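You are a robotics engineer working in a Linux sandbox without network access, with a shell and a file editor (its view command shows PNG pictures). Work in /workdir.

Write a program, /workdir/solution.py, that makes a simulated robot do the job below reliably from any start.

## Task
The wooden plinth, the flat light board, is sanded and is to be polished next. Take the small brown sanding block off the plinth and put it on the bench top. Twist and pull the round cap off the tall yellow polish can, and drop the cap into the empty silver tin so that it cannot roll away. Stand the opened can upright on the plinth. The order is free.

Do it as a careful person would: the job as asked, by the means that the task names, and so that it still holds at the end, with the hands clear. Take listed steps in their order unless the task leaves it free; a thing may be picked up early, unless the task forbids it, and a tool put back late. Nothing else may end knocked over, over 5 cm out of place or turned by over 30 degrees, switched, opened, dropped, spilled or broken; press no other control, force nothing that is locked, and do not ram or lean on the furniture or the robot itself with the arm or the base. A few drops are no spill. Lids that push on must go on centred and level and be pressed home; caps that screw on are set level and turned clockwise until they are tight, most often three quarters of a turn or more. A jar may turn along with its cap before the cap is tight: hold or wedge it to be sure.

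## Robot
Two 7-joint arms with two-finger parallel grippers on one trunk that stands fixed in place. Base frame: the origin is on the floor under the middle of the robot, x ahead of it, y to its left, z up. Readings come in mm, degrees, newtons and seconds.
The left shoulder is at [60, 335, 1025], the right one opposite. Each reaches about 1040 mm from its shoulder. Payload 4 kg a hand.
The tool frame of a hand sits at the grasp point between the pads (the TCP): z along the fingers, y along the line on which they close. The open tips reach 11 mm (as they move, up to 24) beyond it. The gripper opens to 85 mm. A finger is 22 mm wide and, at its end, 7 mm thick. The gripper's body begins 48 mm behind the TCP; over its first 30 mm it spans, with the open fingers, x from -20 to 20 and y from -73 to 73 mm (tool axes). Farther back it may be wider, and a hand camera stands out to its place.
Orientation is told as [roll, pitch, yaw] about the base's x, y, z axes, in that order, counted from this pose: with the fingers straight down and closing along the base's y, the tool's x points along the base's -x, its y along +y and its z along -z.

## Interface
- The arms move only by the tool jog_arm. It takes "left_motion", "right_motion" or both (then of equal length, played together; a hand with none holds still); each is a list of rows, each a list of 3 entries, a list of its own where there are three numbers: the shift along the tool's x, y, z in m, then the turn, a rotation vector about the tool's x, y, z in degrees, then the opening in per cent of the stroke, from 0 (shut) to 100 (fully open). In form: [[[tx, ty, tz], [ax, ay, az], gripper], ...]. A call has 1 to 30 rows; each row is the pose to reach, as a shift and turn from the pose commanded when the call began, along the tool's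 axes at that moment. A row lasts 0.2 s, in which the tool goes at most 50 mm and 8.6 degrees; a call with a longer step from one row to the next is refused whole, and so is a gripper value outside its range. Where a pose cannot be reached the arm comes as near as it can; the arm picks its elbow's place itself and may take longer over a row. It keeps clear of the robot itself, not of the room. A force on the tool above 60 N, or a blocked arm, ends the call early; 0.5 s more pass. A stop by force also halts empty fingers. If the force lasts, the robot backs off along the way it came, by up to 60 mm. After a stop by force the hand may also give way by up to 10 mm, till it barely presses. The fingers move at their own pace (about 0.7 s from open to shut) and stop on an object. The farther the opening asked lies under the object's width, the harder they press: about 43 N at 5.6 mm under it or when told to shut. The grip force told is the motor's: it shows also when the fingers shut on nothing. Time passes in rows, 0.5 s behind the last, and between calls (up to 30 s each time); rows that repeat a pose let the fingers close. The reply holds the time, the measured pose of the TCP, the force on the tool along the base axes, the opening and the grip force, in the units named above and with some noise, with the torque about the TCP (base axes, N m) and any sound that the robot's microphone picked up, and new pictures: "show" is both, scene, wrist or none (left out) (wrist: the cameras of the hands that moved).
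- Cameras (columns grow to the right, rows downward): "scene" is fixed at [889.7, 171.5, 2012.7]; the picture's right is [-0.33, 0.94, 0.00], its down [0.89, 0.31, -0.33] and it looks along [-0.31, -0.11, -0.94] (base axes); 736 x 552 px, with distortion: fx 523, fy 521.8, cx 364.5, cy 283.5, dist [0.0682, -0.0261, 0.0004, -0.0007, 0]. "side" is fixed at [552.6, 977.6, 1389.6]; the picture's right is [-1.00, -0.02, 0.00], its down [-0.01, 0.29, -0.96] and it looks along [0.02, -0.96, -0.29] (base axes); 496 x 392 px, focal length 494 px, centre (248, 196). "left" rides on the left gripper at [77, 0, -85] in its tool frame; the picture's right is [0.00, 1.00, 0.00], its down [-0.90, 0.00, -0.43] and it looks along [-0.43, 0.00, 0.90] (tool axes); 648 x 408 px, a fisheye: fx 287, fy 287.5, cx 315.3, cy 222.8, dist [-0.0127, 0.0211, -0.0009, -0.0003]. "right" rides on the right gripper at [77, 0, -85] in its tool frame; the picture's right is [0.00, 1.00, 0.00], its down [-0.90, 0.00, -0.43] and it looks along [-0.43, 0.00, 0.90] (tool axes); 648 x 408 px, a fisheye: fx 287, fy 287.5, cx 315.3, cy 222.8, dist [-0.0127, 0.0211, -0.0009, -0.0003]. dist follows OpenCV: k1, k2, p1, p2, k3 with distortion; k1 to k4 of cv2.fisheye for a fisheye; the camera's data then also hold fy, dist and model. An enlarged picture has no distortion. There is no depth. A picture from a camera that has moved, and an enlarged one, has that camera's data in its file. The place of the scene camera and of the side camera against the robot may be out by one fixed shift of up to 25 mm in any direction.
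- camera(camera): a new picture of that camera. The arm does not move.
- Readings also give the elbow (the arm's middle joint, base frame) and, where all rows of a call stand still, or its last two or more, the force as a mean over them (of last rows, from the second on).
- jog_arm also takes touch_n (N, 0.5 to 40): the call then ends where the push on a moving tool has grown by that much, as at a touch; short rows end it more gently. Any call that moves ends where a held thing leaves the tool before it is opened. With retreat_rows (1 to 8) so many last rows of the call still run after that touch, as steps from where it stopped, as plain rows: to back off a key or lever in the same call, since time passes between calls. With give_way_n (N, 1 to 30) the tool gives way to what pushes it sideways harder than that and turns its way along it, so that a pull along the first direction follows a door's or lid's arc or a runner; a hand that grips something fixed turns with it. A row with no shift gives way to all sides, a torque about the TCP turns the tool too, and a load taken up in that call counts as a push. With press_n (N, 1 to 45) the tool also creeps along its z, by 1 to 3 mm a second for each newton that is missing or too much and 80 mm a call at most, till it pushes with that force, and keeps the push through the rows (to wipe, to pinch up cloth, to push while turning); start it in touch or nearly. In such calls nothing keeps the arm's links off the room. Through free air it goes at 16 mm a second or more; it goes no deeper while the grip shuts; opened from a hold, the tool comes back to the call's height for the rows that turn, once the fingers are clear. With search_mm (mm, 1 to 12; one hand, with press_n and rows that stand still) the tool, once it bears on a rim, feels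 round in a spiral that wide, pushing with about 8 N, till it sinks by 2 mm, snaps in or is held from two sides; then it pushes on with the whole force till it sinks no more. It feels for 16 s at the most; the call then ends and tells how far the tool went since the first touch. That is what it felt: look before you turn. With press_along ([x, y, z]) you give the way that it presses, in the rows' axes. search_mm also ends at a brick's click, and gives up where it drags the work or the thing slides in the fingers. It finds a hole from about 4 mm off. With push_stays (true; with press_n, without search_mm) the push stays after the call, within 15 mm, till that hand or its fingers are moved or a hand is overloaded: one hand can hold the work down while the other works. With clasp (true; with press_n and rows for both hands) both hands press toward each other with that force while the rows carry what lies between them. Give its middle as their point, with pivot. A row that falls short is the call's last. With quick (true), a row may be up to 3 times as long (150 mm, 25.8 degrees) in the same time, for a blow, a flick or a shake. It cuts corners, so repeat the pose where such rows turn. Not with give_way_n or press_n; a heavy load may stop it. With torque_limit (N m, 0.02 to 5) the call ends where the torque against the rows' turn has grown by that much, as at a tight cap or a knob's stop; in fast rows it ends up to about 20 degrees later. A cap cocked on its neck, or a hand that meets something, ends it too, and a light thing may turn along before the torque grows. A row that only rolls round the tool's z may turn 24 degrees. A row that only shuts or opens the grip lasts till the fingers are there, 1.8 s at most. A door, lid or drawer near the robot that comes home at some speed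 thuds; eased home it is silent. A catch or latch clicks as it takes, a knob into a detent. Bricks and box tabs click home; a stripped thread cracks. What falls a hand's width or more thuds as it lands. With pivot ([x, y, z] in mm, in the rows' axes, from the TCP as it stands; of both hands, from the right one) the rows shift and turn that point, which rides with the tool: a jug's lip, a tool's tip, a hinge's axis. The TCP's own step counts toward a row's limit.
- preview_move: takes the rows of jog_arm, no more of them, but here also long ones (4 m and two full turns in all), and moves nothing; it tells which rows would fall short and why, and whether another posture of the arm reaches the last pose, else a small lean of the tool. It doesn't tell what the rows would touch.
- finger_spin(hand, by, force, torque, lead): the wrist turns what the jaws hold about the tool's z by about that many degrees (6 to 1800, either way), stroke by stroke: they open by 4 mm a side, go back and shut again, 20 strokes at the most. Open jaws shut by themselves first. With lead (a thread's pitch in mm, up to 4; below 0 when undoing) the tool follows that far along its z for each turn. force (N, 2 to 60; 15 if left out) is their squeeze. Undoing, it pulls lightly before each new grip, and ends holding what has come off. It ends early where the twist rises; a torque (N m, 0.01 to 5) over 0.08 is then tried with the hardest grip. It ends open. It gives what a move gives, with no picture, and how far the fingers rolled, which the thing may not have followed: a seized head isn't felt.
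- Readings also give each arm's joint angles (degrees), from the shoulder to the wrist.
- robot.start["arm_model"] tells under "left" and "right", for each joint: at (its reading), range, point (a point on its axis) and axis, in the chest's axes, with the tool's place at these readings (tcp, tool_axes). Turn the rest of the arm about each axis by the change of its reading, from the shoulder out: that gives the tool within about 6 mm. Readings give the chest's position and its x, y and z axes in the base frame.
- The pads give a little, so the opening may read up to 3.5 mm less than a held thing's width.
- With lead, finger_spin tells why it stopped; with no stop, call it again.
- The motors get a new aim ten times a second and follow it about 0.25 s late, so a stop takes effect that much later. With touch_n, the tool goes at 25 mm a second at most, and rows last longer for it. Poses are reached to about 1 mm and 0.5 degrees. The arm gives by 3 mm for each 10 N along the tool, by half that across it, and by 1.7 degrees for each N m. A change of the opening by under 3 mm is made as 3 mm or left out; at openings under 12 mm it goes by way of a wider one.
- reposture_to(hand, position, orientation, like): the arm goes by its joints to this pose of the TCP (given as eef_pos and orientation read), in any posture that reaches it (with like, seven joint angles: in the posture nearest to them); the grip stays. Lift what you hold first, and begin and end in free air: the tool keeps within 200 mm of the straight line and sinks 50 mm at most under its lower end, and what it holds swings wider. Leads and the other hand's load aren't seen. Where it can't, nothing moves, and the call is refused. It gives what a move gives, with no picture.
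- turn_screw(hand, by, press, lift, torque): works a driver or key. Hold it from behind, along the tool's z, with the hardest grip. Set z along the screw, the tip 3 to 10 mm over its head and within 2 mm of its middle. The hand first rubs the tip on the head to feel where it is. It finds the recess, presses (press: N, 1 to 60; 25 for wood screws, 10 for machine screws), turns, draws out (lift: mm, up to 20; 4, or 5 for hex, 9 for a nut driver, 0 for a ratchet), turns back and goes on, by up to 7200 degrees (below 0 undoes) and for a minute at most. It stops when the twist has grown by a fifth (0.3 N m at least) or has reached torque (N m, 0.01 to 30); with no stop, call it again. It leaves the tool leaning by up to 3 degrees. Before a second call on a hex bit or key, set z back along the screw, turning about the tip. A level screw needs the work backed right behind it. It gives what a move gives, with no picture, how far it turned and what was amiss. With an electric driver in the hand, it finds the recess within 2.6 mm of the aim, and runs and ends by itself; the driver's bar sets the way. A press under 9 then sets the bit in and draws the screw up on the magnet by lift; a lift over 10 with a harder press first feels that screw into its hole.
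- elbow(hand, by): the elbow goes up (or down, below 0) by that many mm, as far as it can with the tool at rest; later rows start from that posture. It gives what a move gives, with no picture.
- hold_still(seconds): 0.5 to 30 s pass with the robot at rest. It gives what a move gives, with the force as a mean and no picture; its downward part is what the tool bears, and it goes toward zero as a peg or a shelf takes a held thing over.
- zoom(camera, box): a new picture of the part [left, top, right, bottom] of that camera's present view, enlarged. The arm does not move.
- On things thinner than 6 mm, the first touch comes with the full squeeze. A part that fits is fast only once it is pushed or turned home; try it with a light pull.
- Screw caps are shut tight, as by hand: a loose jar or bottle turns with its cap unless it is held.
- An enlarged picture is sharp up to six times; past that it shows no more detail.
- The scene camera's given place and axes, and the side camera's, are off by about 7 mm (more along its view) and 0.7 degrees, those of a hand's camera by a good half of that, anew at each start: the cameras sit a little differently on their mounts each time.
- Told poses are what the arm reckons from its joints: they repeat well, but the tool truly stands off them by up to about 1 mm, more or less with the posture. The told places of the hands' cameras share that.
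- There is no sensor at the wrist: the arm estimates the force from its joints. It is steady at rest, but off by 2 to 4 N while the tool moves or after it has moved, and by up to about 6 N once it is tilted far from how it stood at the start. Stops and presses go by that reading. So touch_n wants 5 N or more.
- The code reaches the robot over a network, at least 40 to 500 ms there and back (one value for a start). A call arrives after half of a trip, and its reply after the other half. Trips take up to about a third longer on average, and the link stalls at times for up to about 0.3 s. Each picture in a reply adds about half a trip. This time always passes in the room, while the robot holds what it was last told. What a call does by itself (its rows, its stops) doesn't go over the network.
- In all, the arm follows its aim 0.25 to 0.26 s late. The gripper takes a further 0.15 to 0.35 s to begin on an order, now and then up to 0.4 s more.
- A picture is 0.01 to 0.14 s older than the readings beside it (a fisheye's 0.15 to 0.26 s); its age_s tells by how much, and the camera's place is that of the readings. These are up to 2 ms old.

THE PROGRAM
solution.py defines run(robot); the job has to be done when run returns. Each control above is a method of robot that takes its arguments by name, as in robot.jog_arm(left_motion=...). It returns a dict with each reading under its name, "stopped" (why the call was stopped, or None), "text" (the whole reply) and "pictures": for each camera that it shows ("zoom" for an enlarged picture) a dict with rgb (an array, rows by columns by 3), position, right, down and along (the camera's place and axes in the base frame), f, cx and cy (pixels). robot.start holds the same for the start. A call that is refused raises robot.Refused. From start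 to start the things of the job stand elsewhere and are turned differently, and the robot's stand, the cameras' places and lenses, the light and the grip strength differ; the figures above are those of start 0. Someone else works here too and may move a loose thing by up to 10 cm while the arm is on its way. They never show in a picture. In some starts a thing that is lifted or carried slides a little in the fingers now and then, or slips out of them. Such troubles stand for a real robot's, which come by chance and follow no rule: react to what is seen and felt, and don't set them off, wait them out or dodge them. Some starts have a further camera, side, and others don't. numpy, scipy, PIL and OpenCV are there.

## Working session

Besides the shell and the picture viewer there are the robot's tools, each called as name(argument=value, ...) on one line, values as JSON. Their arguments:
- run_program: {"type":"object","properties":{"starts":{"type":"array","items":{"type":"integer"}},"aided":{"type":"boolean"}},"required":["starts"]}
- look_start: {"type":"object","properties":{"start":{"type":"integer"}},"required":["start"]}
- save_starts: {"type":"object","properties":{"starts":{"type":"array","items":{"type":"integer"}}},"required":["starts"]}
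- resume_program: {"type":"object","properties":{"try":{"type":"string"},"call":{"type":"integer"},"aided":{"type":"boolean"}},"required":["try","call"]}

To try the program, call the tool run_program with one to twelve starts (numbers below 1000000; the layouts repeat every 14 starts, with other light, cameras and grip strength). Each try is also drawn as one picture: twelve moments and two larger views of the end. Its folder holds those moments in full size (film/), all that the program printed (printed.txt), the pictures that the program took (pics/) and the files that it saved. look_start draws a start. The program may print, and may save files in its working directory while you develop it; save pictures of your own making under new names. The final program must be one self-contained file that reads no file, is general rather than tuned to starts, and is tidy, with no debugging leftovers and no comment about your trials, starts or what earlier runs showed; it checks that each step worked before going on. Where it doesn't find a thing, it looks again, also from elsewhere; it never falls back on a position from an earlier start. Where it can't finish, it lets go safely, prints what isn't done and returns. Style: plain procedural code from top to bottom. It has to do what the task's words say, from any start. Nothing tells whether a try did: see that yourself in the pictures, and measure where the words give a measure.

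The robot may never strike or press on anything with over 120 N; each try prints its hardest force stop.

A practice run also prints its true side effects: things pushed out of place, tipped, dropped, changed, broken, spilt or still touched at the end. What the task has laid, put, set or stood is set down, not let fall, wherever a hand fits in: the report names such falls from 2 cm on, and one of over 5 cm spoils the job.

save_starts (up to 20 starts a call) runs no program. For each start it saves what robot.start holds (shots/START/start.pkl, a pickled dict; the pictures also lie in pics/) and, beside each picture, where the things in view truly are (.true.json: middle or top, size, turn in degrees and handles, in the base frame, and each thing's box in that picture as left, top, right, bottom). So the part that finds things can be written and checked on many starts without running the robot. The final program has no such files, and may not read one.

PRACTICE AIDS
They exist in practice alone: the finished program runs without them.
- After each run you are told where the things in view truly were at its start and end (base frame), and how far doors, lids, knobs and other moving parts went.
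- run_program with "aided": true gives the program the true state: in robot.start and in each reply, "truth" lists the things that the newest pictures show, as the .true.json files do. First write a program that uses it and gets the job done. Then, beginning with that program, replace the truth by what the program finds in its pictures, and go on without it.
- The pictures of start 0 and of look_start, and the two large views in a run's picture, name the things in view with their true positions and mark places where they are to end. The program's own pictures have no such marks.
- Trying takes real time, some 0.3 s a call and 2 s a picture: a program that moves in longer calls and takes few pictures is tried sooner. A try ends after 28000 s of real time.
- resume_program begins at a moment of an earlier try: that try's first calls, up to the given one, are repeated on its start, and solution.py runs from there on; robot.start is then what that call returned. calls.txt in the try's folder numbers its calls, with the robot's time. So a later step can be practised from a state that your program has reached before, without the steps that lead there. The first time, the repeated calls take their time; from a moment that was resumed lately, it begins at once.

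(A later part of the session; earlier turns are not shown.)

```bash
cd /workdir; cat src/e_plan.py src/f_steps.py
```

```text
# ---------------------------------------------------------------- planning

def from_edge(job, points):
    """How far points lie within the bench's edges."""
    return np.minimum(points[..., :2] - job.bench[0], job.bench[1] - points[..., :2]).min(-1)


def reaches(hand, poses):
    """Whether the wrist is neither too far from its shoulder nor too near it or the trunk."""
    wrist = wrist_of(poses)
    span = length(wrist - SHOULDER[hand])
    return (span > WRIST_NEAREST) & (span < WRIST_FARTHEST) & (wrist[..., 0] > WRIST_AHEAD)


def gap(job, points, skip=()):
    """How far points are from the things on the bench. Heights are known well, so they count as more."""
    row = np.clip(np.searchsorted(MAP_X, points[..., 0]), 0, len(MAP_X) - 1)
    column = np.clip(np.searchsorted(MAP_Y, points[..., 1]), 0, len(MAP_Y) - 1)
    shapes = [(distances[row, column], top) for distances, top in job.clutter]
    for name, place in job.places.items():
        if name in skip:
            continue
        foot = BENCH if name == "plinth" else support(job, place)
        if name in ("plinth", "block"):
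            size = PLINTH if name == "plinth" else BLOCK
            shapes.append((outside(place, size, points), foot + size[2]))
        else:
            radius, height = {"can": (CAN_RADIUS, CAN_HEIGHT), "tin": (TIN_RADIUS, TIN_HEIGHT),
                              "cap": (CAN_RADIUS + 8, CAP_HEIGHT + 5)}[name]
            shapes.append((length(points[..., :2] - place[:2]) - radius, foot + height))
    return np.min([np.hypot(np.maximum(side, 0), np.maximum(points[..., 2] - top + 12, 0)) for side, top in shapes], 0)


def filled(ways, parts):
    """Ways with more poses put in between their stops."""
    share = np.linspace(0, 1, parts + 1)[1:, None]
    legs = [ways[:, n, None] * (1 - share) + ways[:, n + 1, None] * share for n in range(ways.shape[1] - 1)]
    return np.concatenate([ways[:, :1]] + legs, 1)


def room(job, hand, ways, skip=()):
    """The least room that the arm has along each way; below 0 also where it does not reach."""
    centres, radii = arm_balls(hand, ways)
    least = (gap(job, centres, skip) - radii).min((1, 2))
    if job.held[hand] == "cap":
        least = np.minimum(least, gap(job, ways[..., :3], skip).min(1) - CAN_RADIUS)
    if job.held[other(hand)]:
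        for centre, radius in zip(*arm_balls(other(hand), job.pose[other(hand)])):
            least = np.minimum(least, (length(centres - centre) - radii - radius + 8).min((1, 2)))
    return np.where(reaches(hand, ways).all(1), least, -100)


def floor_room(job, name, poses, skip=()):
    """How far the held thing, stood on the bench at each pose, is from its neighbours and the bench's edges."""
    points = at_height(poses, BENCH)[..., None, :]
    if name == "block":
        points = points + np.array([[-28], [0], [28]]) * level(poses[..., 3:4])
    radius = BLOCK[1] / 2 + 4 if name == "block" else CAN_RADIUS
    return np.minimum(gap(job, points, skip + (name,)), from_edge(job, points)).min(-1) - radius


def way_in(grasps):
    """The stops on the way to each grasp: level for a flat hand, else along the fingers."""
    slope = poses_at(grasps, 0, grasps[:, 3], np.where(grasps[:, 4] < 28, 0, grasps[:, 4]))
    ways = np.repeat(grasps[:, None], 6, 1)
    ways[..., :3] -= np.array([150, 125, 100, 70, 45, 0])[:, None] * tool_axes(slope)[:, None, :, 2]
    ways[:, 0, 2] = np.maximum(ways[:, 0, 2], TRAVEL_HEIGHT)
    return ways


def choose(ways, rooms, cost, what):
    """The way that has enough room and best combines more room with a low cost."""
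    if not np.any(rooms > LEAST_ROOM):
        raise Trouble(f"there is no room to {what}")
    return ways[np.where(rooms > LEAST_ROOM, np.minimum(rooms, 35) - cost, -np.inf).argmax()]


def plan_pick(job, hand, name):
    """The way to take the block or the loose cap across its width, as steeply as reach and room allow."""
    place = job.places[name]
    headings = (place[2] + 90) % 180 - np.array([270, 90, -90]) if has_heading(job, name) else np.arange(-80, 81, 10)
    heading, dip = grid(headings, np.arange(30, 76, 5)).T
    ways = way_in(poses_at(place, support(job, place) + (BLOCK_SEAT if name == "block" else CAP_SEAT), heading, dip))
    swing = np.abs(heading - bearing(hand, place))
    rooms = np.where(swing < 110, room(job, hand, filled(ways, 3), (name,)), -100)
    return choose(ways, rooms, 0.2 * np.abs(dip - 55) + 0.1 * swing, f"take the {name}")


def plan_can(job, hand, name):
    """The left hand's way to the can: low down from the side, or else high up, over its neighbours."""
    place = job.places[name]
    swing, high = grid(np.arange(-60, 61, 5), [0, 1]).T
    ways = way_in(poses_at(place, support(job, place) + np.where(high, HIGH_SEAT, LOW_SEAT),
                           bearing(hand, place) + swing, 15 + 10 * high))
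    return choose(ways, room(job, hand, filled(ways, 3), (name,)), 0.15 * np.abs(swing) + 35 * high, "take the can")


def twist_ways(place, headings, dips):
    """The right hand's ways to the cap on the can, with the twist and the pull added."""
    ways = way_in(poses_at(place, BENCH + CAN_HEIGHT - CAP_HEIGHT + CAP_SEAT, headings, dips))
    twisted = ways[:, -1:] + np.array([0, 0, 0, TWIST + 10, 0])
    return np.concatenate([ways, twisted, raised(twisted, 60)], 1)


def plan_twist(job, hand, name):
    """The way to the cap, without the last stops: from right above, the can is not seen well."""
    place = job.places[name]
    swing, dip = grid(np.arange(-70, 11, 5), np.arange(45, 66, 5)).T
    ways = twist_ways(place, bearing(hand, place) + swing, dip)
    rooms = room(job, hand, filled(ways, 3), (name,))
    way = choose(ways, rooms, 0.15 * np.abs(swing + 25) + 0.3 * np.abs(dip - 52), "twist the cap")
    return way[[0, 1, 2, 5]]


def plan_tin(job, hand, name):
    """The way that brings the held cap over the tin's mouth, with the tin in view till the last stop."""
    place, now = job.places[name], job.pose[hand]
    swing, dip = grid(np.arange(-60, 61, 10), np.arange(now[4], 24, -5)).T
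    heading = bearing(hand, place) + swing
    ways = np.repeat(poses_at(place, DROP_HEIGHT, heading, dip)[:, None], 5, 1)
    ways[..., 2] += [120, 80, 50, 35, 35]
    ways[..., :3] -= np.array([110, 90, 70, 48, 0])[:, None] * level(heading)[:, None]
    whole = np.concatenate([np.tile(now, (len(ways), 1, 1)), ways, raised(ways[:, -1:], -35)], 1)
    rooms = room(job, hand, filled(whole, 5)[:, 1:], (name,))
    return choose(ways, rooms, 0.1 * np.abs(swing) + 0.4 * (now[4] - dip), "bring the cap to the tin")


def plan_carry(job, hand, goals, rooms, cost, skip=()):
    """The stops that take the held thing, at the hand's present height, to one of the goals.

    The best goals are tried straight and by detours. The block and the can count as if they had slid
    down to the bench.
    """
    now, name = job.pose[hand], job.held[hand]
    detours = np.pad(grid(*[np.arange(-200, 201, 50)] * 2), ((0, 0), (0, 3)))
    cost = np.where(rooms > LEAST_ROOM, cost - np.minimum(rooms, 35), np.inf)
    rated = []
    for index in np.argsort(cost)[:min(np.isfinite(cost).sum(), 200)]:
        goal = poses_at(goals[index], now[2], *goals[index, 3:])
        ways = np.stack(np.broadcast_arrays(now, (now + goal) / 2 + detours, goal), 1)
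        path = filled(ways, 8)[:, 1:]
        least = room(job, hand, path, (name,))
        if name != "cap":
            loads = floor_room(job, name, np.concatenate([np.tile(now, (len(path), 1, 1)), path], 1), skip)
            least = np.minimum(least, loads[:, 1:].min(1) + np.maximum(LEAST_ROOM + 1 - loads[:, 0], 0))
        travel = length(np.diff(ways[..., :2], axis=1)).sum(1)
        merit = np.where(least > LEAST_ROOM, np.minimum(least, 35) - 0.1 * travel - cost[index], -np.inf)
        if np.isfinite(merit.max()):
            rated.append((merit.max(), ways[merit.argmax(), 1:]))
        if len(rated) == 12:
            break
    if not rated:
        raise Trouble(f"there is no room to carry the {name}")
    return max(rated, key=lambda entry: entry[0])[1]


def lever(place):
    """The right arm pulls the harder, the nearer to its shoulder the can stands."""
    return length(place[..., :2] - SHOULDER["right"][:2])


def plan_bench(job, hand):
    """The carry to a free spot on the bench, off its ends and the can's way; for the cap, one near the tin."""
    now, name = job.pose[hand], job.held[hand]
    spots = grid(np.arange(500, 1050, 15), np.arange(job.bench[1, 1] - 260, job.bench[0, 1] + 260, -20))
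    spots = spots[length(spots - now[:2]) < 400]
    goals = np.concatenate([poses_at(spots, BENCH + BLOCK_SEAT, now[3] + turn, now[4]) for turn in (0, -25, 25, -50)])
    goals = goals[floor_room(job, name, goals) > LEAST_ROOM]
    rooms = np.minimum(floor_room(job, name, goals), room(job, hand, way_in(goals), (name,)))
    lane = np.linspace(job.places["can"][:2], job.places["plinth"][:2], 12)
    off_lane = length(goals[:, None, :2] - lane).min(1)
    cost = 0.1 * np.abs(goals[:, 3] - now[3]) + 0.05 * length(goals[:, :2] - now[:2])
    cost -= 0.15 * np.minimum(off_lane, 200)
    cost += 0.2 * (length(goals[:, :2] - job.places["tin"][:2]) if name == "cap" else -np.minimum(lever(goals), 800))
    return plan_carry(job, hand, goals, rooms, cost, ("plinth",))


def plan_work_spot(job, most):
    """The carry to a spot where both hands have room at the can and the right arm's lever is not over most."""
    spots = grid(np.arange(500, 760, 15), np.arange(-420, 80, 20), [-30, -15, 0, 15])
    goals = poses_at(spots, BENCH + LOW_SEAT, bearing("left", spots) + spots[:, 2], 15)
    goals = goals[(floor_room(job, "can", goals) > 25) & (length(spots[:, :2] - job.places["tin"][:2]) > 135)]
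    centres, radii = arm_balls("right", twist_ways(goals, bearing("right", goals) - 30, 55))
    rooms = np.minimum(room(job, "left", filled(way_in(goals), 2), ("can",)),
                       (gap(job, centres, ("can",)) - radii).min((1, 2)))
    rooms = np.minimum(rooms, floor_room(job, "can", goals)) - 6
    cost = 0.15 * np.abs(goals[:, 3] - bearing("left", goals)) + 0.05 * length(goals[:, :2] - job.places["plinth"][:2])
    cost += 0.6 * np.maximum(lever(goals) - most, 0) + 0.05 * lever(goals)
    goals[:, 4] = job.pose["left"][4]
    return plan_carry(job, "left", goals, rooms, cost)


def plan_plinth(job):
    """The carry to the plinth's middle."""
    place, swing = job.places["plinth"], np.arange(-45, 46, 5)
    goals = poses_at(place, BENCH + PLINTH[2] + job.seat["left"], bearing("left", place) + swing, job.pose["left"][4])
    rooms = room(job, "left", filled(way_in(goals), 2), ("can",))
    return plan_carry(job, "left", goals, rooms, 0.15 * np.abs(swing), ("plinth",))


def off_edge(job, hand):
    """The nearest pose at which the held can is wholly over the plinth or wholly beside it."""
    poses = job.pose[hand] + np.pad(grid(*[np.arange(-70, 71, 5)] * 2), ((0, 0), (0, 3)))
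    good = np.abs(outside(job.places["plinth"], PLINTH, poses)) > CAN_RADIUS + 4
    good &= reaches(hand, poses) & (floor_room(job, "can", poses, ("plinth",)) > 0)
    return poses[(length(poses - job.pose[hand]) + 1000 * ~good).argmin()]


# ---------------------------------------------------------------- handling things

def holds(job, hand, name):
    return WIDTHS[name][0] < width(job, hand) < WIDTHS[name][1]


def check_grip(job, hand, name):
    if not holds(job, hand, name):
        raise Trouble(f"the {name} is not in the {hand} hand")


def approach(job, hand, name, plan):
    """Go to a thing stop by stop with a look at each; back out and plan anew when something has moved."""
    for _ in range(5):
        way, planned, drift = plan(job, hand, name), dict(job.places), np.zeros(5)
        for number, stop in enumerate(way[:-1]):
            job.way_out[hand] = list(way[:min(number, 2)])
            if job.held[hand]:
                carry(job, hand, stop + drift)
            elif number:
                move(job, hand, stop + drift, step=20.0)
            else:
                swing_to(job, hand, stop)
            if not see(job, [watch(job, hand)], name, planned[name]):
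                break
            before, drift = drift, np.insert(job.places[name] - planned[name], [2, 3], 0)
            if length(drift - before) > 11 or any_moved(job, planned):
                break
        else:
            move(job, hand, way[-1] + drift, step=12.0)
            return
        back_out(job, hand)
    raise Trouble(f"the {name} is not where the {hand} hand goes for it")


def grasp(job, hand, name, plan):
    approach(job, hand, name, plan)
    set_fingers(job, hand, SHUT)
    check_grip(job, hand, name)


def take(job, hand, name, plan):
    grasp(job, hand, name, plan)
    job.held[hand], job.seat[hand] = name, job.pose[hand][2] - support(job, job.places[name])


def carry(job, hand, *stops):
    for stop in stops:
        move(job, hand, stop, step=18.0, turn=4.0)
        check_grip(job, hand, job.held[hand])


def set_down(job, hand):
    """Lower the held thing till it stands. A touch that comes early has to repeat itself."""
    expected = support(job, job.pose[hand]) + job.seat[hand]
    for _ in range(4):
        before = job.pose[hand][2]
        lower(job, hand, expected - 45)
        if job.pose[hand][2] < expected + 5 or job.pose[hand][2] > before - 6:
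            return


def let_go(job, hand):
    """Set down what the hand holds, open the fingers and bring the hand to its resting place."""
    name = job.held[hand]
    with suppress(Trouble):
        if name == "cap" and holds(job, hand, name):
            carry(job, hand, raised(job.pose[hand], max(DROP_HEIGHT + 120 - job.pose[hand][2], 0)))
            carry(job, hand, *plan_bench(job, hand))
        if name == "can" and abs(outside(job.places["plinth"], PLINTH, job.pose[hand])) < CAN_RADIUS:
            carry(job, hand, off_edge(job, hand))
    if name and holds(job, hand, name):
        set_down(job, hand)
    if name:
        job.places[name], job.doubt[name] = job.pose[hand][[0, 1, 3]] * [1, 1, has_heading(job, name)], 10.0
    if job.opening[hand] == SHUT:
        set_fingers(job, hand, OPEN)
        job.way_out[hand] = list(way_in(job.pose[hand][None])[0, :2])
    job.held[hand] = None
    withdraw(job, hand)


def twist_and_pull(job):
    """Work the cap off with the right hand while the left one keeps the can on the bench."""
    grips = dict(job.pose)
    move(job, "right", grips["right"] + [0, 0, 0, TWIST, 0], turn=3.0)
    changes = {"left": np.array([0, 0, -2, 0, 0]), "right": np.array([0, 0, 4, 0.7, 0])}
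    for _ in range(15):
        stopped = jog(job, {hand: steps_to(job.pose[hand], job.pose[hand] + changes[hand], abs(changes[hand][2]) / 3.5, 1)
                            for hand in HANDS})
        rise = {hand: measured(job, hand)[0][2] - grips[hand][2] for hand in HANDS}
        off = "pop" in job.readings["text"] or rise["right"] - rise["left"] > 30
        if off or stopped:
            break
    grips["right"] = np.r_[grips["right"][:2], grips["right"][2] + 60 * off, job.pose["right"][3:]]
    jog(job, {hand: np.linspace(job.pose[hand], grips[hand], 7)[1:] for hand in HANDS})
    if not off:
        raise Trouble("the cap does not come off")
    move(job, "right", grips["right"])
    check_grip(job, "right", "cap")
    job.capped, job.held["right"], job.seat["right"], job.way_out["right"] = False, "cap", CAP_SEAT, []


def drop_cap(job, hand):
    """Bring the held cap into the tin's mouth, drop it, and look in after it."""
    for _ in range(3):
        approach(job, hand, "tin", plan_tin)
        above = job.pose[hand]
        if not lower(job, hand, DROP_HEIGHT):
            break
        carry(job, hand, above)
        back_out(job, hand)
    else:
        raise Trouble("the cap does not go into the tin's mouth")
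    set_fingers(job, hand, OPEN)
    job.places.pop("cap", None)
    job.held[hand] = None
    move(job, hand, above)
    job.cap_in_tin = cap_seen_in_tin(job, look(job, hand))
    if not job.cap_in_tin:
        raise Trouble("the cap is not to be seen in the tin")


def pick_up(job, name, goal):
    """Take the block or the loose cap, if there is room with the hand that is nearer the goal; returns the hand."""
    for hand in (nearer_hand(goal), other(nearer_hand(goal))):
        try:
            plan_pick(job, hand, name)
        except Trouble:
            continue
        withdraw(job, other(hand))
        take(job, hand, name, plan_pick)
        return hand
    raise Trouble(f"there is no room to take the {name}")


# ---------------------------------------------------------------- the steps of the job

def clear_plinth(job):
    find(job, "block", "plinth")
    hand = pick_up(job, "block", job.places["block"])
    carry(job, hand, raised(job.pose[hand], 15))
    carry(job, hand, *plan_bench(job, hand))
    set_down(job, hand)
    check_grip(job, hand, "block")
    let_go(job, hand)
    find(job, "block")
    place = job.places["block"]
    if outside(job.places["plinth"], PLINTH, place) < BLOCK[1] / 2:
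        raise Trouble("the block is not clear of the plinth")
    job.block_on_bench = True


def open_can(job):
    """Twist and pull the cap off and drop it in the tin; where the can stands badly for that, only shift it."""
    take(job, "left", "can", plan_can)
    within_reach = job.shifted or not job.pulls and lever(job.places["can"]) < 650
    if job.seat["left"] > LOW_SEAT + 10 or not within_reach:
        job.shifted = True
        carry(job, "left", raised(job.pose["left"], 15))
        carry(job, "left", *plan_work_spot(job, 590 - 50 * job.pulls))
        return
    job.shifted, job.pulls = False, job.pulls + 1
    grasp(job, "right", "can", plan_twist)
    twist_and_pull(job)
    drop_cap(job, "right")


def fetch_cap(job):
    """See to a cap that is off the can but has not been seen in the tin."""
    job.cap_in_tin = cap_seen_in_tin(job, look_over(job, job.places["tin"]))
    if not job.cap_in_tin:
        views = find(job, "cap", "can", "tin")
        job.cap_lies = evidence(job, views, "cap", "cap_lies") > 0
        see(job, views, "cap", job.places["cap"])
        hand = pick_up(job, "cap", job.places["tin"])
        job.way_out[hand] = []
        carry(job, hand, raised(job.pose[hand], DROP_HEIGHT + 120 - job.pose[hand][2]))
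        drop_cap(job, hand)


def stand_can(job):
    """Carry the can low over the bench onto the plinth, watching how it sits in the fingers."""
    take(job, "left", "can", plan_can)
    seat, planned, stops = job.seat["left"], None, []
    at_first, _ = can_in_hand(look(job, "left"), job.pose["left"][:3], job.pose["left"][3])
    for _ in range(60):
        height = BENCH + PLINTH[2] + 20 + job.seat["left"]
        if job.pose["left"][2] < height - 5:
            carry(job, "left", raised(job.pose["left"], height - job.pose["left"][2]))
        elif planned is None or any_moved(job, planned):
            planned, corners = dict(job.places), [job.pose["left"], *plan_plinth(job)]
            stops = [stop for start, end in zip(corners, corners[1:]) for stop in steps_to(start, end, 30.0, 10.0)]
            continue
        elif stops:
            carry(job, "left", raised(stops[0], job.pose["left"][2] - stops.pop(0)[2]))
        else:
            return
        sits, quality = can_in_hand(watch(job, "left"), job.pose["left"][:3], job.pose["left"][3])
        slide, lean = sits - at_first if quality > 0.42 else (40, 0)
        job.seat["left"] = seat + max(slide, 0)
        if (slide > 20 or abs(lean) > 10) and outside(job.places["plinth"], PLINTH, job.pose["left"]) > CAN_RADIUS + 8:
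            raise Trouble("the can has slid in the fingers")
    raise Trouble("the can does not get to the plinth")


def can_on_plinth(job):
    return "can" in job.places and outside(job.places["plinth"], PLINTH, job.places["can"]) < -CAN_RADIUS - 3


def steps_due(job):
    due = {clear_plinth: not job.block_on_bench, open_can: job.capped,
           fetch_cap: not job.capped and not job.cap_in_tin,
           stand_can: job.block_on_bench and not job.capped and not can_on_plinth(job)}
    return [step for step in due if due[step]]


def run(robot):
    job = SimpleNamespace(
        robot=robot, readings=robot.start, told={}, pose={}, opening=dict.fromkeys(HANDS, OPEN),
        held=dict.fromkeys(HANDS), seat={}, way_out={hand: [] for hand in HANDS},
        tint={}, mount_errors={hand: [] for hand in HANDS}, places={}, doubt={}, bench=None, clutter=None,
        block_on_bench=False, capped=True, cap_lies=True, cap_in_tin=False, shifted=False, pulls=0)
    failures = Counter()
    for hand in HANDS:
        take_stock(job, hand)

    # Each round empties the hands, takes in the bench and does one step, so that a failed step is simply tried anew.
    for number in count():
        step = survey
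        try:
            for hand in ("right", "left"):
                let_go(job, hand)
            survey(job)
            step = min(steps_due(job), key=failures.__getitem__, default=None)
            if step is None or failures[step] >= MOST_FAILURES or number >= MOST_ROUNDS:
                break
            step(job)
        except (Trouble, robot.Refused) as trouble:
            print(f"{step.__name__}: {trouble}")
            failures[step] += 1
            if failures[survey] >= MOST_FAILURES:
                break

    goals = {"the block is on the bench top": job.block_on_bench, "the cap is off the can": not job.capped,
             "the cap is in the tin": job.cap_in_tin, "the can stands on the plinth": can_on_plinth(job)}
    for goal, met in goals.items():
        print("Done:" if met else "NOT done:", goal)
```

```bash
cd /workdir; cat dev/wrap.py; cat dev/hook_cap.py; ls runs; cat runs/013_start30/printed.txt; cut -c1-220 runs/013_start30/log.txt | tail -120
```

```text
# ======== development wrapper (not part of the final program)
import pickle, functools, time as _time
np.set_printoptions(precision=1, suppress=True, linewidth=200)
_LOG = open('log.txt', 'w'); _S = dict(n=0, depth=0)
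def _log(*a): _LOG.write('  ' * _S['depth'] + ' '.join(str(x) for x in a) + '\n'); _LOG.flush()
def _trace(name, show=lambda job, a, r: ''):
    f = globals()[name]
    @functools.wraps(f)
    def g(job, *a, **k):
        _log('>', name, [x for x in a if isinstance(x, str)], 't', job.readings.get('clock'))
        _S['depth'] += 1
        try:
            r = f(job, *a, **k)
            s = show(job, a, r)
            if s: _log('=', s)
            return r
        except Exception as e:
            _log('!!', name, repr(e)); raise
        finally: _S['depth'] -= 1
    globals()[name] = g
for _n in ('clear_plinth', 'open_can', 'fetch_cap', 'stand_can', 'approach', 'set_down', 'twist_and_pull', 'drop_cap', 'find', 'let_go'): _trace(_n)
_trace('survey', lambda job, a, r: f"{job.places} bench {job.bench.ravel()} capped {job.capped}")
for _n in ('plan_pick', 'plan_can', 'plan_twist', 'plan_tin'): _trace(_n, lambda job, a, r: str(r[-1]))
for _n in ('plan_bench', 'plan_work_spot', 'plan_plinth'): _trace(_n, lambda job, a, r: str(r).replace('\n', ''))
for _n in ('cap_seen_in_tin', 'evidence'): _trace(_n, lambda job, a, r: str(r))
_jog = jog
def jog(job, paths, **o):
    r = _jog(job, paths, **o); R = job.readings
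    for h in paths:
        heard = [l for l in R['text'].split('\n') if 'heard' in l or 'reach' in l]
        _log('jog', h[0], paths[h][-1], 'n', len(paths[h]), 'err', np.array(R[h + '_eef_pos']) - paths[h][-1][:3], 'F', R[h + '_force'], 'w', R[h + '_gripper_width'], 'q', np.round(R[h + '_joint angles']).astype(int), 'el', round(R[h + '_elbow'][2]), 't', R['clock'], r or '', *heard)
    return r
_swing = swing_to
def swing_to(job, hand, pose):
    _swing(job, hand, pose); R = job.readings
    _log('swing', hand[0], pose, 'q', np.round(R[hand + '_joint angles']).astype(int), 'like', elbow_up(hand, pose).round().astype(int), 't', R['clock'], R['stopped'] or '')
_look = look
def look(job, hand):
    v = _look(job, hand); _S['n'] += 1; v['n'] = _S['n']; v['hand'] = hand; v['shown'] = _S.get('shown', ())
    keep = {k: v[k] for k in ('position', 'right', 'down', 'along', 'f', 'fy', 'cx', 'cy', 'dist', 'model')}
    pickle.dump(dict(cam=keep, jpg=cv2.imencode('.jpg', v['rgb'], [1, 97])[1], hand=hand, readings={k: x for k, x in job.readings.items() if k != 'pictures'}, pose=dict(job.pose), held=dict(job.held), seat=dict(job.seat), tint=dict(job.tint), places=dict(job.places), capped=job.capped, W=dict(_W), shown=v['shown']), open(f"v{_S['n']:03d}.pkl", 'wb'))
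    return v
_locate = locate
def locate(job, view, name, near=None):
    r = _locate(job, view, name, near)
    t = _true(name, near) if name in _W else None
    _log('.', f"v{view['n']}{view['hand'][0]}", name, r[0], 'q %.2f' % r[1], '' if t is None else f'err {r[0] - t}')
    if _S.get('cheat') and t is not None:
        return t, 0.8 * (name in view['shown']) * (name != 'can' or job.capped == (abs(_W['cap']['centre'][2] - _W['can']['centre'][2] - 93) < 8))
    return r
_W = {}
_NAMES = {'furniture polish can': 'can', 'quench tin': 'tin', 'wooden plinth': 'plinth', 'small sanding block': 'block', 'lid': 'cap', 'water jug': 'jug'}
def _true(name, near):
    h = 0 if near is None else near[2]
    return np.r_[_W[name]['centre'][:2], ((_W[name]['yaw'] - h + 90) % 180 - 90 + h) * (name in ('block', 'plinth'))]
class _Proxy:
    def __init__(s, robot): s.r = robot
    def __getattr__(s, k): return getattr(s.r, k)
    def camera(s, **k):
        r = s.r.camera(**k); t = {_NAMES[x['name']]: x for x in r.get('truth', []) if x['name'] in _NAMES}
        _W.update(t); _S['shown'] = tuple(t); return r
_run = run
def run(robot): _run(_Proxy(robot))
_cih = can_in_hand
def can_in_hand(view, *a):
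    r = _cih(view, *a); _log('.', f"v{view['n']}", 'in hand', r[0], 'q %.2f' % r[1], (round(a[0][2] - _W['can']['foot_top_z'][0]), _W['can']['tilt']) if _W else '')
    return (np.array([a[0][2] - _W['can']['foot_top_z'][0], _W['can']['tilt']]), 0.8) if _S.get('cheat') else r
_pt = plan_tin
def plan_tin(job, hand, name):
    if not _S.get('once'):
        _S['once'] = True
        mode = int(job.robot.start['left_eef_pos'][0] * 10) % 4 == 3
        print('hook mode', mode)
        if mode: raise Trouble('test')
        way = _pt(job, hand, name); move(job, hand, (job.pose[hand] + way[0]) / 2 + [0, 0, 10, 0, 0]); set_fingers(job, hand, 80.0); set_fingers(job, hand, 95.0); set_fingers(job, hand, SHUT)
    return _pt(job, hand, name)
002_start0
003_start0
004_start0
004_start1
004_start2
005_start0
005_start14
005_start17
005_start19
005_start28
005_start3
005_start31
005_start33
005_start42
005_start47
005_start5
005_start56
006_start0
006_start1
006_start10
006_start11
006_start2
006_start3
006_start4
006_start5
006_start6
006_start7
006_start8
006_start9
007_start12
007_start13
007_start14
007_start15
007_start16
007_start18
007_start20
008_start0
008_start1
009_start16
009_start17
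009_start18
009_start19
009_start20
009_start21
009_start22
009_start23
009_start24
009_start25
009_start26
009_start27
010_start28
010_start29
010_start30
010_start32
010_start34
010_start35
010_start37
010_start38
010_start39
010_start40
010_start41
010_start43
011_start29
011_start31
011_start32
011_start33
011_start36
011_start39
011_start40
011_start41
011_start43
012_start28
012_start31
012_start33
012_start35
012_start36
012_start37
013_start28
013_start29
013_start30
013_start33
013_start34
013_start35
013_start38
hook mode False
open_can: the cap is not in the right hand
fetch_cap: the cap is not to be seen in the tin
stand_can: the can has slid in the fingers
fetch_cap: the cap is not where the right hand goes for it
fetch_cap: there is no room to take the cap
Done: the block is on the bench top
Done: the cap is off the can
Done: the cap is in the tin
Done: the can stands on the plinth
  . v153l block [917.4 162.6   0. ] q 0.56 err [-3.6 -2.4  0. ]
  . v154r block [920.4 148.1 -32.3] q 0.08 err [ -0.6 -16.9 -32.3]
  . v153l cap [ 512.4 -617.4    0. ] q 0.00 err [-115.6 -124.4    0. ]
  . v154r cap [ 634.9 -589.     0. ] q 0.21 err [  6.9 -96.    0. ]
  . v153 in hand [73.5 -0.7] q 0.95 (74, 0)
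  jog l [805.8 -24.4 995.  -25.8  15. ] n 3 err [ 0.2  0.8 -0.1] F [1.5, 0.0, -1.9] w 56.0 q [ 26  48   2  89   3 -33  -3] el 1306 t 473.1 
  . v155l plinth [834.8 -28.2  14.3] q 0.18 err [ 14.8 -22.2  14.3]
  . v156r plinth [823.8  -1.8   0.1] q 0.92 err [3.8 4.2 0.1]
  . v155l tin [ 769.  -489.2    0. ] q 0.20 err [133.    1.8   0. ]
  . v156r tin [ 691.4 -615.2    0. ] q 0.50 err [  55.4 -124.2    0. ]
  . v155l block [917.4 160.1   0.7] q 0.62 err [-3.6 -4.9  0.7]
  . v156r block [835.9 166.6  -0.1] q 0.09 err [-85.1   1.6  -0.1]
  . v155l cap [ 512.4 -617.4    0. ] q 0.00 err [-115.6 -124.4    0. ]
  . v156r cap [ 636.  -569.9    0. ] q 0.23 err [  8.  -76.9   0. ]
  . v155 in hand [74.4 -0.4] q 0.95 (74, 0)
  jog l [823.8  -1.7 995.  -23.8  15. ] n 3 err [ 0.3  0.8 -0.3] F [1.0, -0.6, -3.3] w 56.0 q [ 24  49   2  88   3 -31  -4] el 1302 t 475.2 
  . v157l plinth [851.8 121.8   5.4] q 0.23 err [ 31.8 127.8   5.4]
  . v158r plinth [823.8  -1.3   0.1] q 0.91 err [3.8 4.7 0.1]
  . v157l tin [ 800.4 -484.3    0. ] q 0.20 err [164.4   6.7   0. ]
  . v158r tin [ 691.4 -615.2    0. ] q 0.46 err [  55.4 -124.2    0. ]
  . v157l block [917.  162.1   0. ] q 0.64 err [-4.  -2.9  0. ]
  . v158r block [806.5  60.6  26.2] q 0.17 err [-114.5 -104.4   26.2]
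  . v157l cap [ 512.4 -617.4    0. ] q 0.00 err [-115.6 -124.4    0. ]
  . v158r cap [ 638.4 -583.4    0. ] q 0.16 err [ 10.4 -90.4   0. ]
  . v157 in hand [75.1 -0.3] q 0.90 (75, 0)
> let_go ['right'] t 475.2
  swing r [ 410. -440. 1320.   12.   45.] q [-45 -12   3  84 -38  84  55] like [-48 -13   0  84 -38  84  55] t 480.1 
> let_go ['left'] t 480.1
  > set_down ['left'] t 480.1
    jog l [823.8  -1.7 933.4 -23.8  15. ] n 21 err [ 0.5  1.1 45.8] F [1.2, -0.7, 0.4] w 56.0 q [ 26  50   4  88   3 -33  -5] el 1293 t 482.5 stopped in row 9 (left hand): the force on the tool changed by as much as was 
  jog l [824.3  -0.6 979.2 -23.8  15. ] n 3 err [0. 0. 0.] F [1.4, -0.6, 1.1] w 85.1 q [ 26  50   4  88   3 -33  -5] el 1293 t 483.7 
  jog l [709.9  49.9 979.2 -23.8  15. ] n 8 err [-0.3 -0.4  0.1] F [2.1, -0.8, 0.8] w 85.1 q [ 26  41   4 114   2 -50  -4] el 1344 t 485.8 
  jog l [ 687.1   60.  1200.   -23.8   15. ] n 13 err [-1.  -0.6 -0.1] F [1.0, -0.6, 1.3] w 85.1 q [ 24  15   1 104   5 -14  -5] el 1432 t 489.0 
  swing l [ 410.  300. 1320.  -15.   45.] q [ -7 -21   2  88 -17  71  23] like [ -9 -21   0  88 -18  71  23] t 494.0 
> survey [] t 494.0
  . v159l plinth [825.   -3.3   0.7] q 0.77 err [5.  2.7 0.7]
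  . v160r plinth [828.    2.    0.7] q 0.84 err [8.  8.  0.7]
  . v159l can [822.7   5.    0. ] q 0.72 err [1.7 4.  0. ]
  . v160r can [826.6   8.    0. ] q 0.85 err [5.6 7.  0. ]
  . v159l tin [ 870.  -759.3    0. ] q 0.36 err [ 234.  -268.3    0. ]
  . v160r tin [723.  445.3   0. ] q 0.41 err [ 87.  936.3   0. ]
  > find ['tin'] t 494.0
    swing r [ 574.  -590.3 1200.   -12.    40. ] q [-40   6  -3  92 -30  39  42] like [-36   5   0  93 -30  38  41] t 499.6 
    . v161r tin [ 637.9 -493.2    0. ] q 0.48 err [ 1.9 -2.2  0. ]
    . v161r tin [ 488.3 -554.4    0. ] q 0.31 err [-147.7  -63.4    0. ]
    swing r [ 410. -440. 1320.   12.   45.] q [-46 -13   2  83 -37  84  55] like [-48 -13   0  84 -38  84  55] t 502.9 
    swing l [ 640.5  211.4 1200.    -5.5   40. ] q [ 12   7  -4  91  16  34 -20] like [ 16   7   0  92  15  33 -20] t 505.7 
    . v162l tin [653.  288.5   0. ] q 0.06 err [ 17.  779.5   0. ]
    . v162l tin [ 878.3 -493.1    0. ] q 0.33 err [242.3  -2.1   0. ]
    swing l [ 643.8  -20.1 1200.   -14.4   40. ] q [ 38  20  -1  74  29  43 -39] like [ 40  21   0  73  29  43 -39] t 508.5 
    . v163l tin [878.  26.   0.] q 0.06 err [242. 517.   0.]
    . v163l tin [ 942.1 -524.6    0. ] q 0.36 err [306.1 -33.6   0. ]
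    swing l [ 410.  300. 1320.  -15.   45.] q [ -8 -21   2  88 -17  71  24] like [ -9 -21   0  88 -18  71  23] t 513.3 
    swing r [ 640.  -303.  1200.     1.4   40. ] q [ 3  4 -1 94  3 32 -4] like [ 4  4  0 94  4 32 -5] t 517.0 
    . v164r tin [ 639. -237.    0.] q 0.04 err [  3. 254.   0.]
    . v164r tin [ 691.4 -615.2    0. ] q 0.45 err [  55.4 -124.2    0. ]
  = {'plinth': array([828. ,   2. ,   0.7]), 'can': array([826.6,   8. ,   0. ]), 'tin': array([ 691.4, -615.2,    0. ]), 'block': array([921.4, 166.1,   0.7]), 'cap': array([ 632.4, -497.4,    0. ])} bench [ 525. -950. 
> fetch_cap [] t 517.0
  swing r [ 574.  -590.3 1200.   -12.    40. ] q [-34   6   4  93 -31  39  42] like [-36   5   0  93 -30  38  41] t 520.3 
  > cap_seen_in_tin [] t 520.3
    . v165r tin [ 637.8 -492.7    0. ] q 0.41 err [ 1.8 -1.7  0. ]
    = False
  > find ['cap', 'can', 'tin'] t 520.3
    swing r [ 513.6 -480.9 1200.    -7.9   40. ] q [-29  -9   0 106 -27  37  36] like [-27  -9   0 107 -25  37  34] t 522.0 
    . v166r cap [ 632.5 -494.     0. ] q 0.71 err [ 4.5 -1.   0. ]
  > evidence ['cap', 'cap_lies'] t 522.0
    . v166r cap [ 640. -492.  -75.] q 0.45 err [ 12.   1. -75.]
    . v166r cap [ 632.6 -494.5    0. ] q 0.72 err [ 4.6 -1.5  0. ]
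    = -0.2660546898841858
  . v166r cap [ 632.6 -494.5    0. ] q 0.72 err [ 4.6 -1.5  0. ]
  > plan_pick ['right', 'cap'] t 522.0
    = [ 632.6 -494.5  908.   -20.    55. ]
  > approach ['right', 'cap'] t 522.0
    > plan_pick ['right', 'cap'] t 522.0
      = [ 632.6 -494.5  908.   -20.    55. ]
    swing r [ 551.8 -465.1 1200.   -20.    55. ] q [-21   3  -9  86   6  57  -9] like [-12   2   0  86   5  57 -10] t 525.5 
    . v167l plinth [824.5  -3.5   0.7] q 0.78 err [4.5 2.5 0.7]
    . v168r plinth [828.   2.   0.] q 0.82 err [8. 8. 0.]
    . v167l can [821.6   5.    0. ] q 0.71 err [0.6 4.  0. ]
    . v168r can [820.2  10.9   0. ] q 0.59 err [-0.8  9.9  0. ]
    . v167l tin [ 675.9 -742.7    0. ] q 0.23 err [  39.9 -251.7    0. ]
    . v168r tin [ 639.  -493.6    0. ] q 0.73 err [ 3.  -2.6  0. ]
    . v167l block [925.9 169.1   1.4] q 0.33 err [4.9 4.1 1.4]
    . v168r block [939.4 210.1 -15. ] q 0.19 err [ 18.4  45.1 -15. ]
    . v167l cap [ 512.6 -614.5    0. ] q 0.00 err [-115.4 -121.5    0. ]
    . v168r cap [ 618.6 -466.     0. ] q 0.14 err [-9.4 27.   0. ]
    . v168r cap [ 618.6 -466.     0. ] q 0.14 err [-9.4 27.   0. ]
    > plan_pick ['right', 'cap'] t 525.5
      !! plan_pick Trouble('there is no room to take the cap')
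    !! approach Trouble('there is no room to take the cap')
  !! fetch_cap Trouble('there is no room to take the cap')
> let_go ['right'] t 525.5
  swing r [ 410. -440. 1320.   12.   45.] q [-44 -13   3  84 -37  84  55] like [-48 -13   0  84 -38  84  55] t 530.5 
> let_go ['left'] t 530.5
> survey [] t 530.5
  . v169l plinth [824.3  -3.3   0.7] q 0.78 err [4.3 2.7 0.7]
  . v170r plinth [828.    1.3   0. ] q 0.85 err [8.  7.3 0. ]
  . v169l can [822.7   4.3   0. ] q 0.71 err [1.7 3.3 0. ]
  . v170r can [826.6   8.    0. ] q 0.86 err [5.6 7.  0. ]
  . v169l tin [ 864.  -485.4    0. ] q 0.36 err [228.    5.6   0. ]
  . v170r tin [721.6 443.1   0. ] q 0.36 err [ 85.6 934.1   0. ]
  > find ['tin'] t 530.5
    swing r [ 520.  -477.6 1200.    -7.7   40. ] q [-27  -8   0 106 -26  37  34] like [-26  -8   0 106 -24  36  32] t 536.5 
    . v171r tin [ 638.4 -492.7    0. ] q 0.56 err [ 2.4 -1.7  0. ]
    . v171r tin [ 638.2 -492.3    0. ] q 0.56 err [ 2.2 -1.3  0. ]
  = {'plinth': array([828. ,   1.3,   0. ]), 'can': array([826.6,   8. ,   0. ]), 'tin': array([ 638.2, -492.3,    0. ]), 'block': array([921.4, 166.1,   0.7]), 'cap': array([ 632.6, -494.5,    0. ])} bench [ 525. -950. 
> fetch_cap [] t 536.5
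  swing r [ 519.2 -476.4 1200.    -7.6   40. ] q [-27  -8   0 106 -26  37  34] like [-26  -8   0 106 -24  36  32] t 537.5 
  > cap_seen_in_tin [] t 537.5
    . v172r tin [ 637.  -493.3    0. ] q 0.61 err [ 1.  -2.3  0. ]
    = True
> let_go ['right'] t 537.5
  swing r [ 410. -440. 1320.   12.   45.] q [-46 -13   2  84 -38  84  56] like [-48 -13   0  84 -38  84  55] t 540.8 
> let_go ['left'] t 540.8
> survey [] t 540.8
  . v173l plinth [824.3  -3.3   0.7] q 0.77 err [4.3 2.7 0.7]
  . v174r plinth [828.    1.2   0. ] q 0.84 err [8.  7.2 0. ]
  . v173l can [822.7   4.3   0. ] q 0.71 err [1.7 3.3 0. ]
  . v174r can [826.6   8.    0. ] q 0.85 err [5.6 7.  0. ]
  = {'plinth': array([828. ,   1.2,   0. ]), 'can': array([826.6,   8. ,   0. ]), 'tin': array([ 637. , -493.3,    0. ]), 'block': array([921.4, 166.1,   0.7]), 'cap': array([ 632.6, -494.5,    0. ])} bench [ 525. -945. 
```

```bash
cd /workdir; cat dev/lib.py; cat dev/summ.py; cat dev/ed.py; cat runs/013_start38/printed.txt; cut -c1-220 runs/013_start38/log.txt | tail -40
```

```text
import pickle,sys,glob,time,re,os
for f in sorted(glob.glob('/workdir/src/*.py')): exec(open(f).read())
np.set_printoptions(precision=1, suppress=True, linewidth=200)
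def load(run,n):
    d=pickle.load(open(f'/workdir/runs/{run}/v{n:03d}.pkl','rb'))
    cam=dict(d['cam'],rgb=cv2.imdecode(d['jpg'],1)); hand=d['hand']
    job=SimpleNamespace(readings=d['readings'],pose=d['pose'],held=d['held'],seat=d['seat'],tint=d['tint'],places=d['places'],capped=d['capped'],mount_errors={h:[np.zeros(3)]*5 for h in HANDS},cap_in_tin=False,cap_lies=False,doubt={},robot=SimpleNamespace(camera=lambda camera:dict(pictures={hand:cam})))
    job.opening={h:OPEN for h in HANDS}
    v=look(job,hand); v['hand']=hand
    return job,v
def tile(ims,cols,out='/workdir/view/a.png',scale=1):
    ims=list(ims)
    while len(ims)%cols: ims.append(ims[0]*0)
    im=np.vstack([np.hstack(ims[i:i+cols]) for i in range(0,len(ims),cols)])
    cv2.imwrite(out,cv2.resize(im,None,fx=scale,fy=scale,interpolation=cv2.INTER_AREA if scale<1 else cv2.INTER_CUBIC)[...,::-1])
def dots(im,v,pts,col=(255,0,0)):
    for p in project(v,pts.reshape(-1,3)): cv2.circle(im,(int(round(p[0])),int(round(p[1]))),1,col,-1)
if __name__=='__main__':
    ims=[]
    for a in sys.argv[2:]:
        if ':' in a: run,a=a.split(':')
        job,v=load(run,int(a)); im=v['rgb'].copy(); im[v['clear']<0.5]=im[v['clear']<0.5]//2+np.uint8([0,0,60])
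        cv2.putText(im,f'{run} v{a}',(5,15),0,0.5,(255,255,255)); ims.append(im)
    tile(ims,int(sys.argv[1]))
"""Summary of runs from their logs."""
import sys,glob,re
for run in sorted(glob.glob(f'/workdir/runs/{sys.argv[1]}_*'),key=lambda r:int(r.split('start')[-1])):
    L=open(run+'/log.txt').read()
    steps=re.findall(r'^> (clear_plinth|open_can|fetch_cap|stand_can)',L,re.M)
    plans=re.findall(r"^ +> approach \['(\w)\w+', '(\w+)'\].*?\n((?:   .*\n)*)",L,re.M)
    rep=[f"{h}{n}x{c}" for h,n,b in plans if (c:=len(re.findall(r'> plan_',b)))>1]
    f=[float(x) for x in re.findall(r'jog r .* F \[\S+ \S+ (\S+)\]',L)]
    print(run.split('/')[-1],''.join(s[0] for s in steps),'replans',rep,'finds',L.count('> find'),'pull %.0f'%-min(f or [0]),'reach',L.count('out of reach'),'elbow',min(map(int,re.findall(r' el (\d+)',L)),default=0),'t',re.findall(r' t ([\d.]+)',L)[-1],'|',' ; '.join(m[:60] for m in re.findall(r"^ {0,2}!! \w+ (.*)",L,re.M)))
def sub(path, old, new):
    s=open(path).read(); assert s.count(old)==1,(path,old,s.count(old)); open(path,'w').write(s.replace(old,new))
def between(path, a, b, new):
    s=open(path).read(); i=s.index(a); j=s.index(b,i) if b else len(s); open(path,'w').write(s[:i]+new+s[j:])
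hook mode False
open_can: the cap is not in the right hand
fetch_cap: there is no room to take the cap
fetch_cap: there is no room to take the cap
fetch_cap: there is no room to take the cap
fetch_cap: there is no room to take the cap
fetch_cap: there is no room to take the cap
Done: the block is on the bench top
Done: the cap is off the can
NOT done: the cap is in the tin
Done: the can stands on the plinth
> let_go ['right'] t 326.4
  swing r [ 410. -440. 1320.   12.   45.] q [-46 -12   2  83 -38  84  56] like [-48 -13   0  84 -38  84  55] t 331.6 
> let_go ['left'] t 331.6
> survey [] t 331.6
  . v96l plinth [822.7   5.7   0. ] q 0.72 err [2.7 3.7 0. ]
  . v97r plinth [828.7   7.3   0. ] q 0.82 err [8.7 5.3 0. ]
  . v96l can [813.1   2.8   0. ] q 0.84 err [-1.9  2.8  0. ]
  . v97r can [820.6   2.7   0. ] q 0.70 err [5.6 2.7 0. ]
  . v96l tin [ 789.7 -261.3    0. ] q 0.56 err [6.7 9.7 0. ]
  . v97r tin [ 784.6 -268.1    0. ] q 0.68 err [1.6 2.9 0. ]
  = {'plinth': array([828.7,   7.3,   0. ]), 'can': array([813.1,   2.8,   0. ]), 'tin': array([ 784.6, -268.1,    0. ]), 'block': array([891.2, 191.6,   0.7]), 'cap': array([ 698.4, -239. ,   30.1])} bench [ 530. -990. 
> fetch_cap [] t 331.6
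  swing r [ 664.7 -273.6 1200.     2.6   40. ] q [ 6  8 -2 90  7 32 -9] like [  8   8   0  90   7  33 -10] t 338.4 
  > cap_seen_in_tin [] t 338.4
    . v98r tin [ 784.1 -271.2    0. ] q 0.73 err [ 1.1 -0.2  0. ]
    = False
  > find ['cap', 'can', 'tin'] t 338.4
    swing r [ 578.7 -248.  1200.     4.3   40. ] q [  9  -3  -4 101  11  32 -15] like [ 14  -3   0 101  14  33 -18] t 340.1 
    . v99r cap [ 698.4 -239.    32.2] q 0.92 err [ 1.4  1.  32.2]
  > evidence ['cap', 'cap_lies'] t 340.1
    . v99r cap [ 698.4 -239.    32. ] q 0.92 err [ 1.4  1.  32. ]
    . v99r cap [ 698.9 -237.1    0. ] q 0.61 err [1.9 2.9 0. ]
    = 0.30647528171539307
  . v99r cap [ 698.4 -239.    32. ] q 0.92 err [ 1.4  1.  32. ]
  > plan_pick ['right', 'cap'] t 340.1
    !! plan_pick Trouble('there is no room to take the cap')
  > plan_pick ['left', 'cap'] t 340.1
    !! plan_pick Trouble('there is no room to take the cap')
  !! fetch_cap Trouble('there is no room to take the cap')
> let_go ['right'] t 340.1
  swing r [ 410. -440. 1320.   12.   45.] q [-45 -13   3  83 -38  84  55] like [-48 -13   0  84 -38  84  55] t 345.3 
> let_go ['left'] t 345.3
> survey [] t 345.3
  . v100l plinth [822.7   5.7   0. ] q 0.73 err [2.7 3.7 0. ]
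  . v101r plinth [829.4   7.3  -0.7] q 0.82 err [ 9.4  5.3 -0.7]
  . v100l can [813.1   2.8   0. ] q 0.85 err [-1.9  2.8  0. ]
  . v101r can [820.6   2.    0. ] q 0.69 err [5.6 2.  0. ]
  . v100l tin [ 781.6 -268.     0. ] q 0.60 err [-1.4  3.   0. ]
  . v101r tin [ 786.7 -273.9    0. ] q 0.66 err [ 3.7 -2.9  0. ]
  = {'plinth': array([829.4,   7.3,  -0.7]), 'can': array([813.1,   2.8,   0. ]), 'tin': array([ 786.7, -273.9,    0. ]), 'block': array([891.2, 191.6,   0.7]), 'cap': array([ 698.4, -239. ,   32. ])} bench [ 530. -990. 
```

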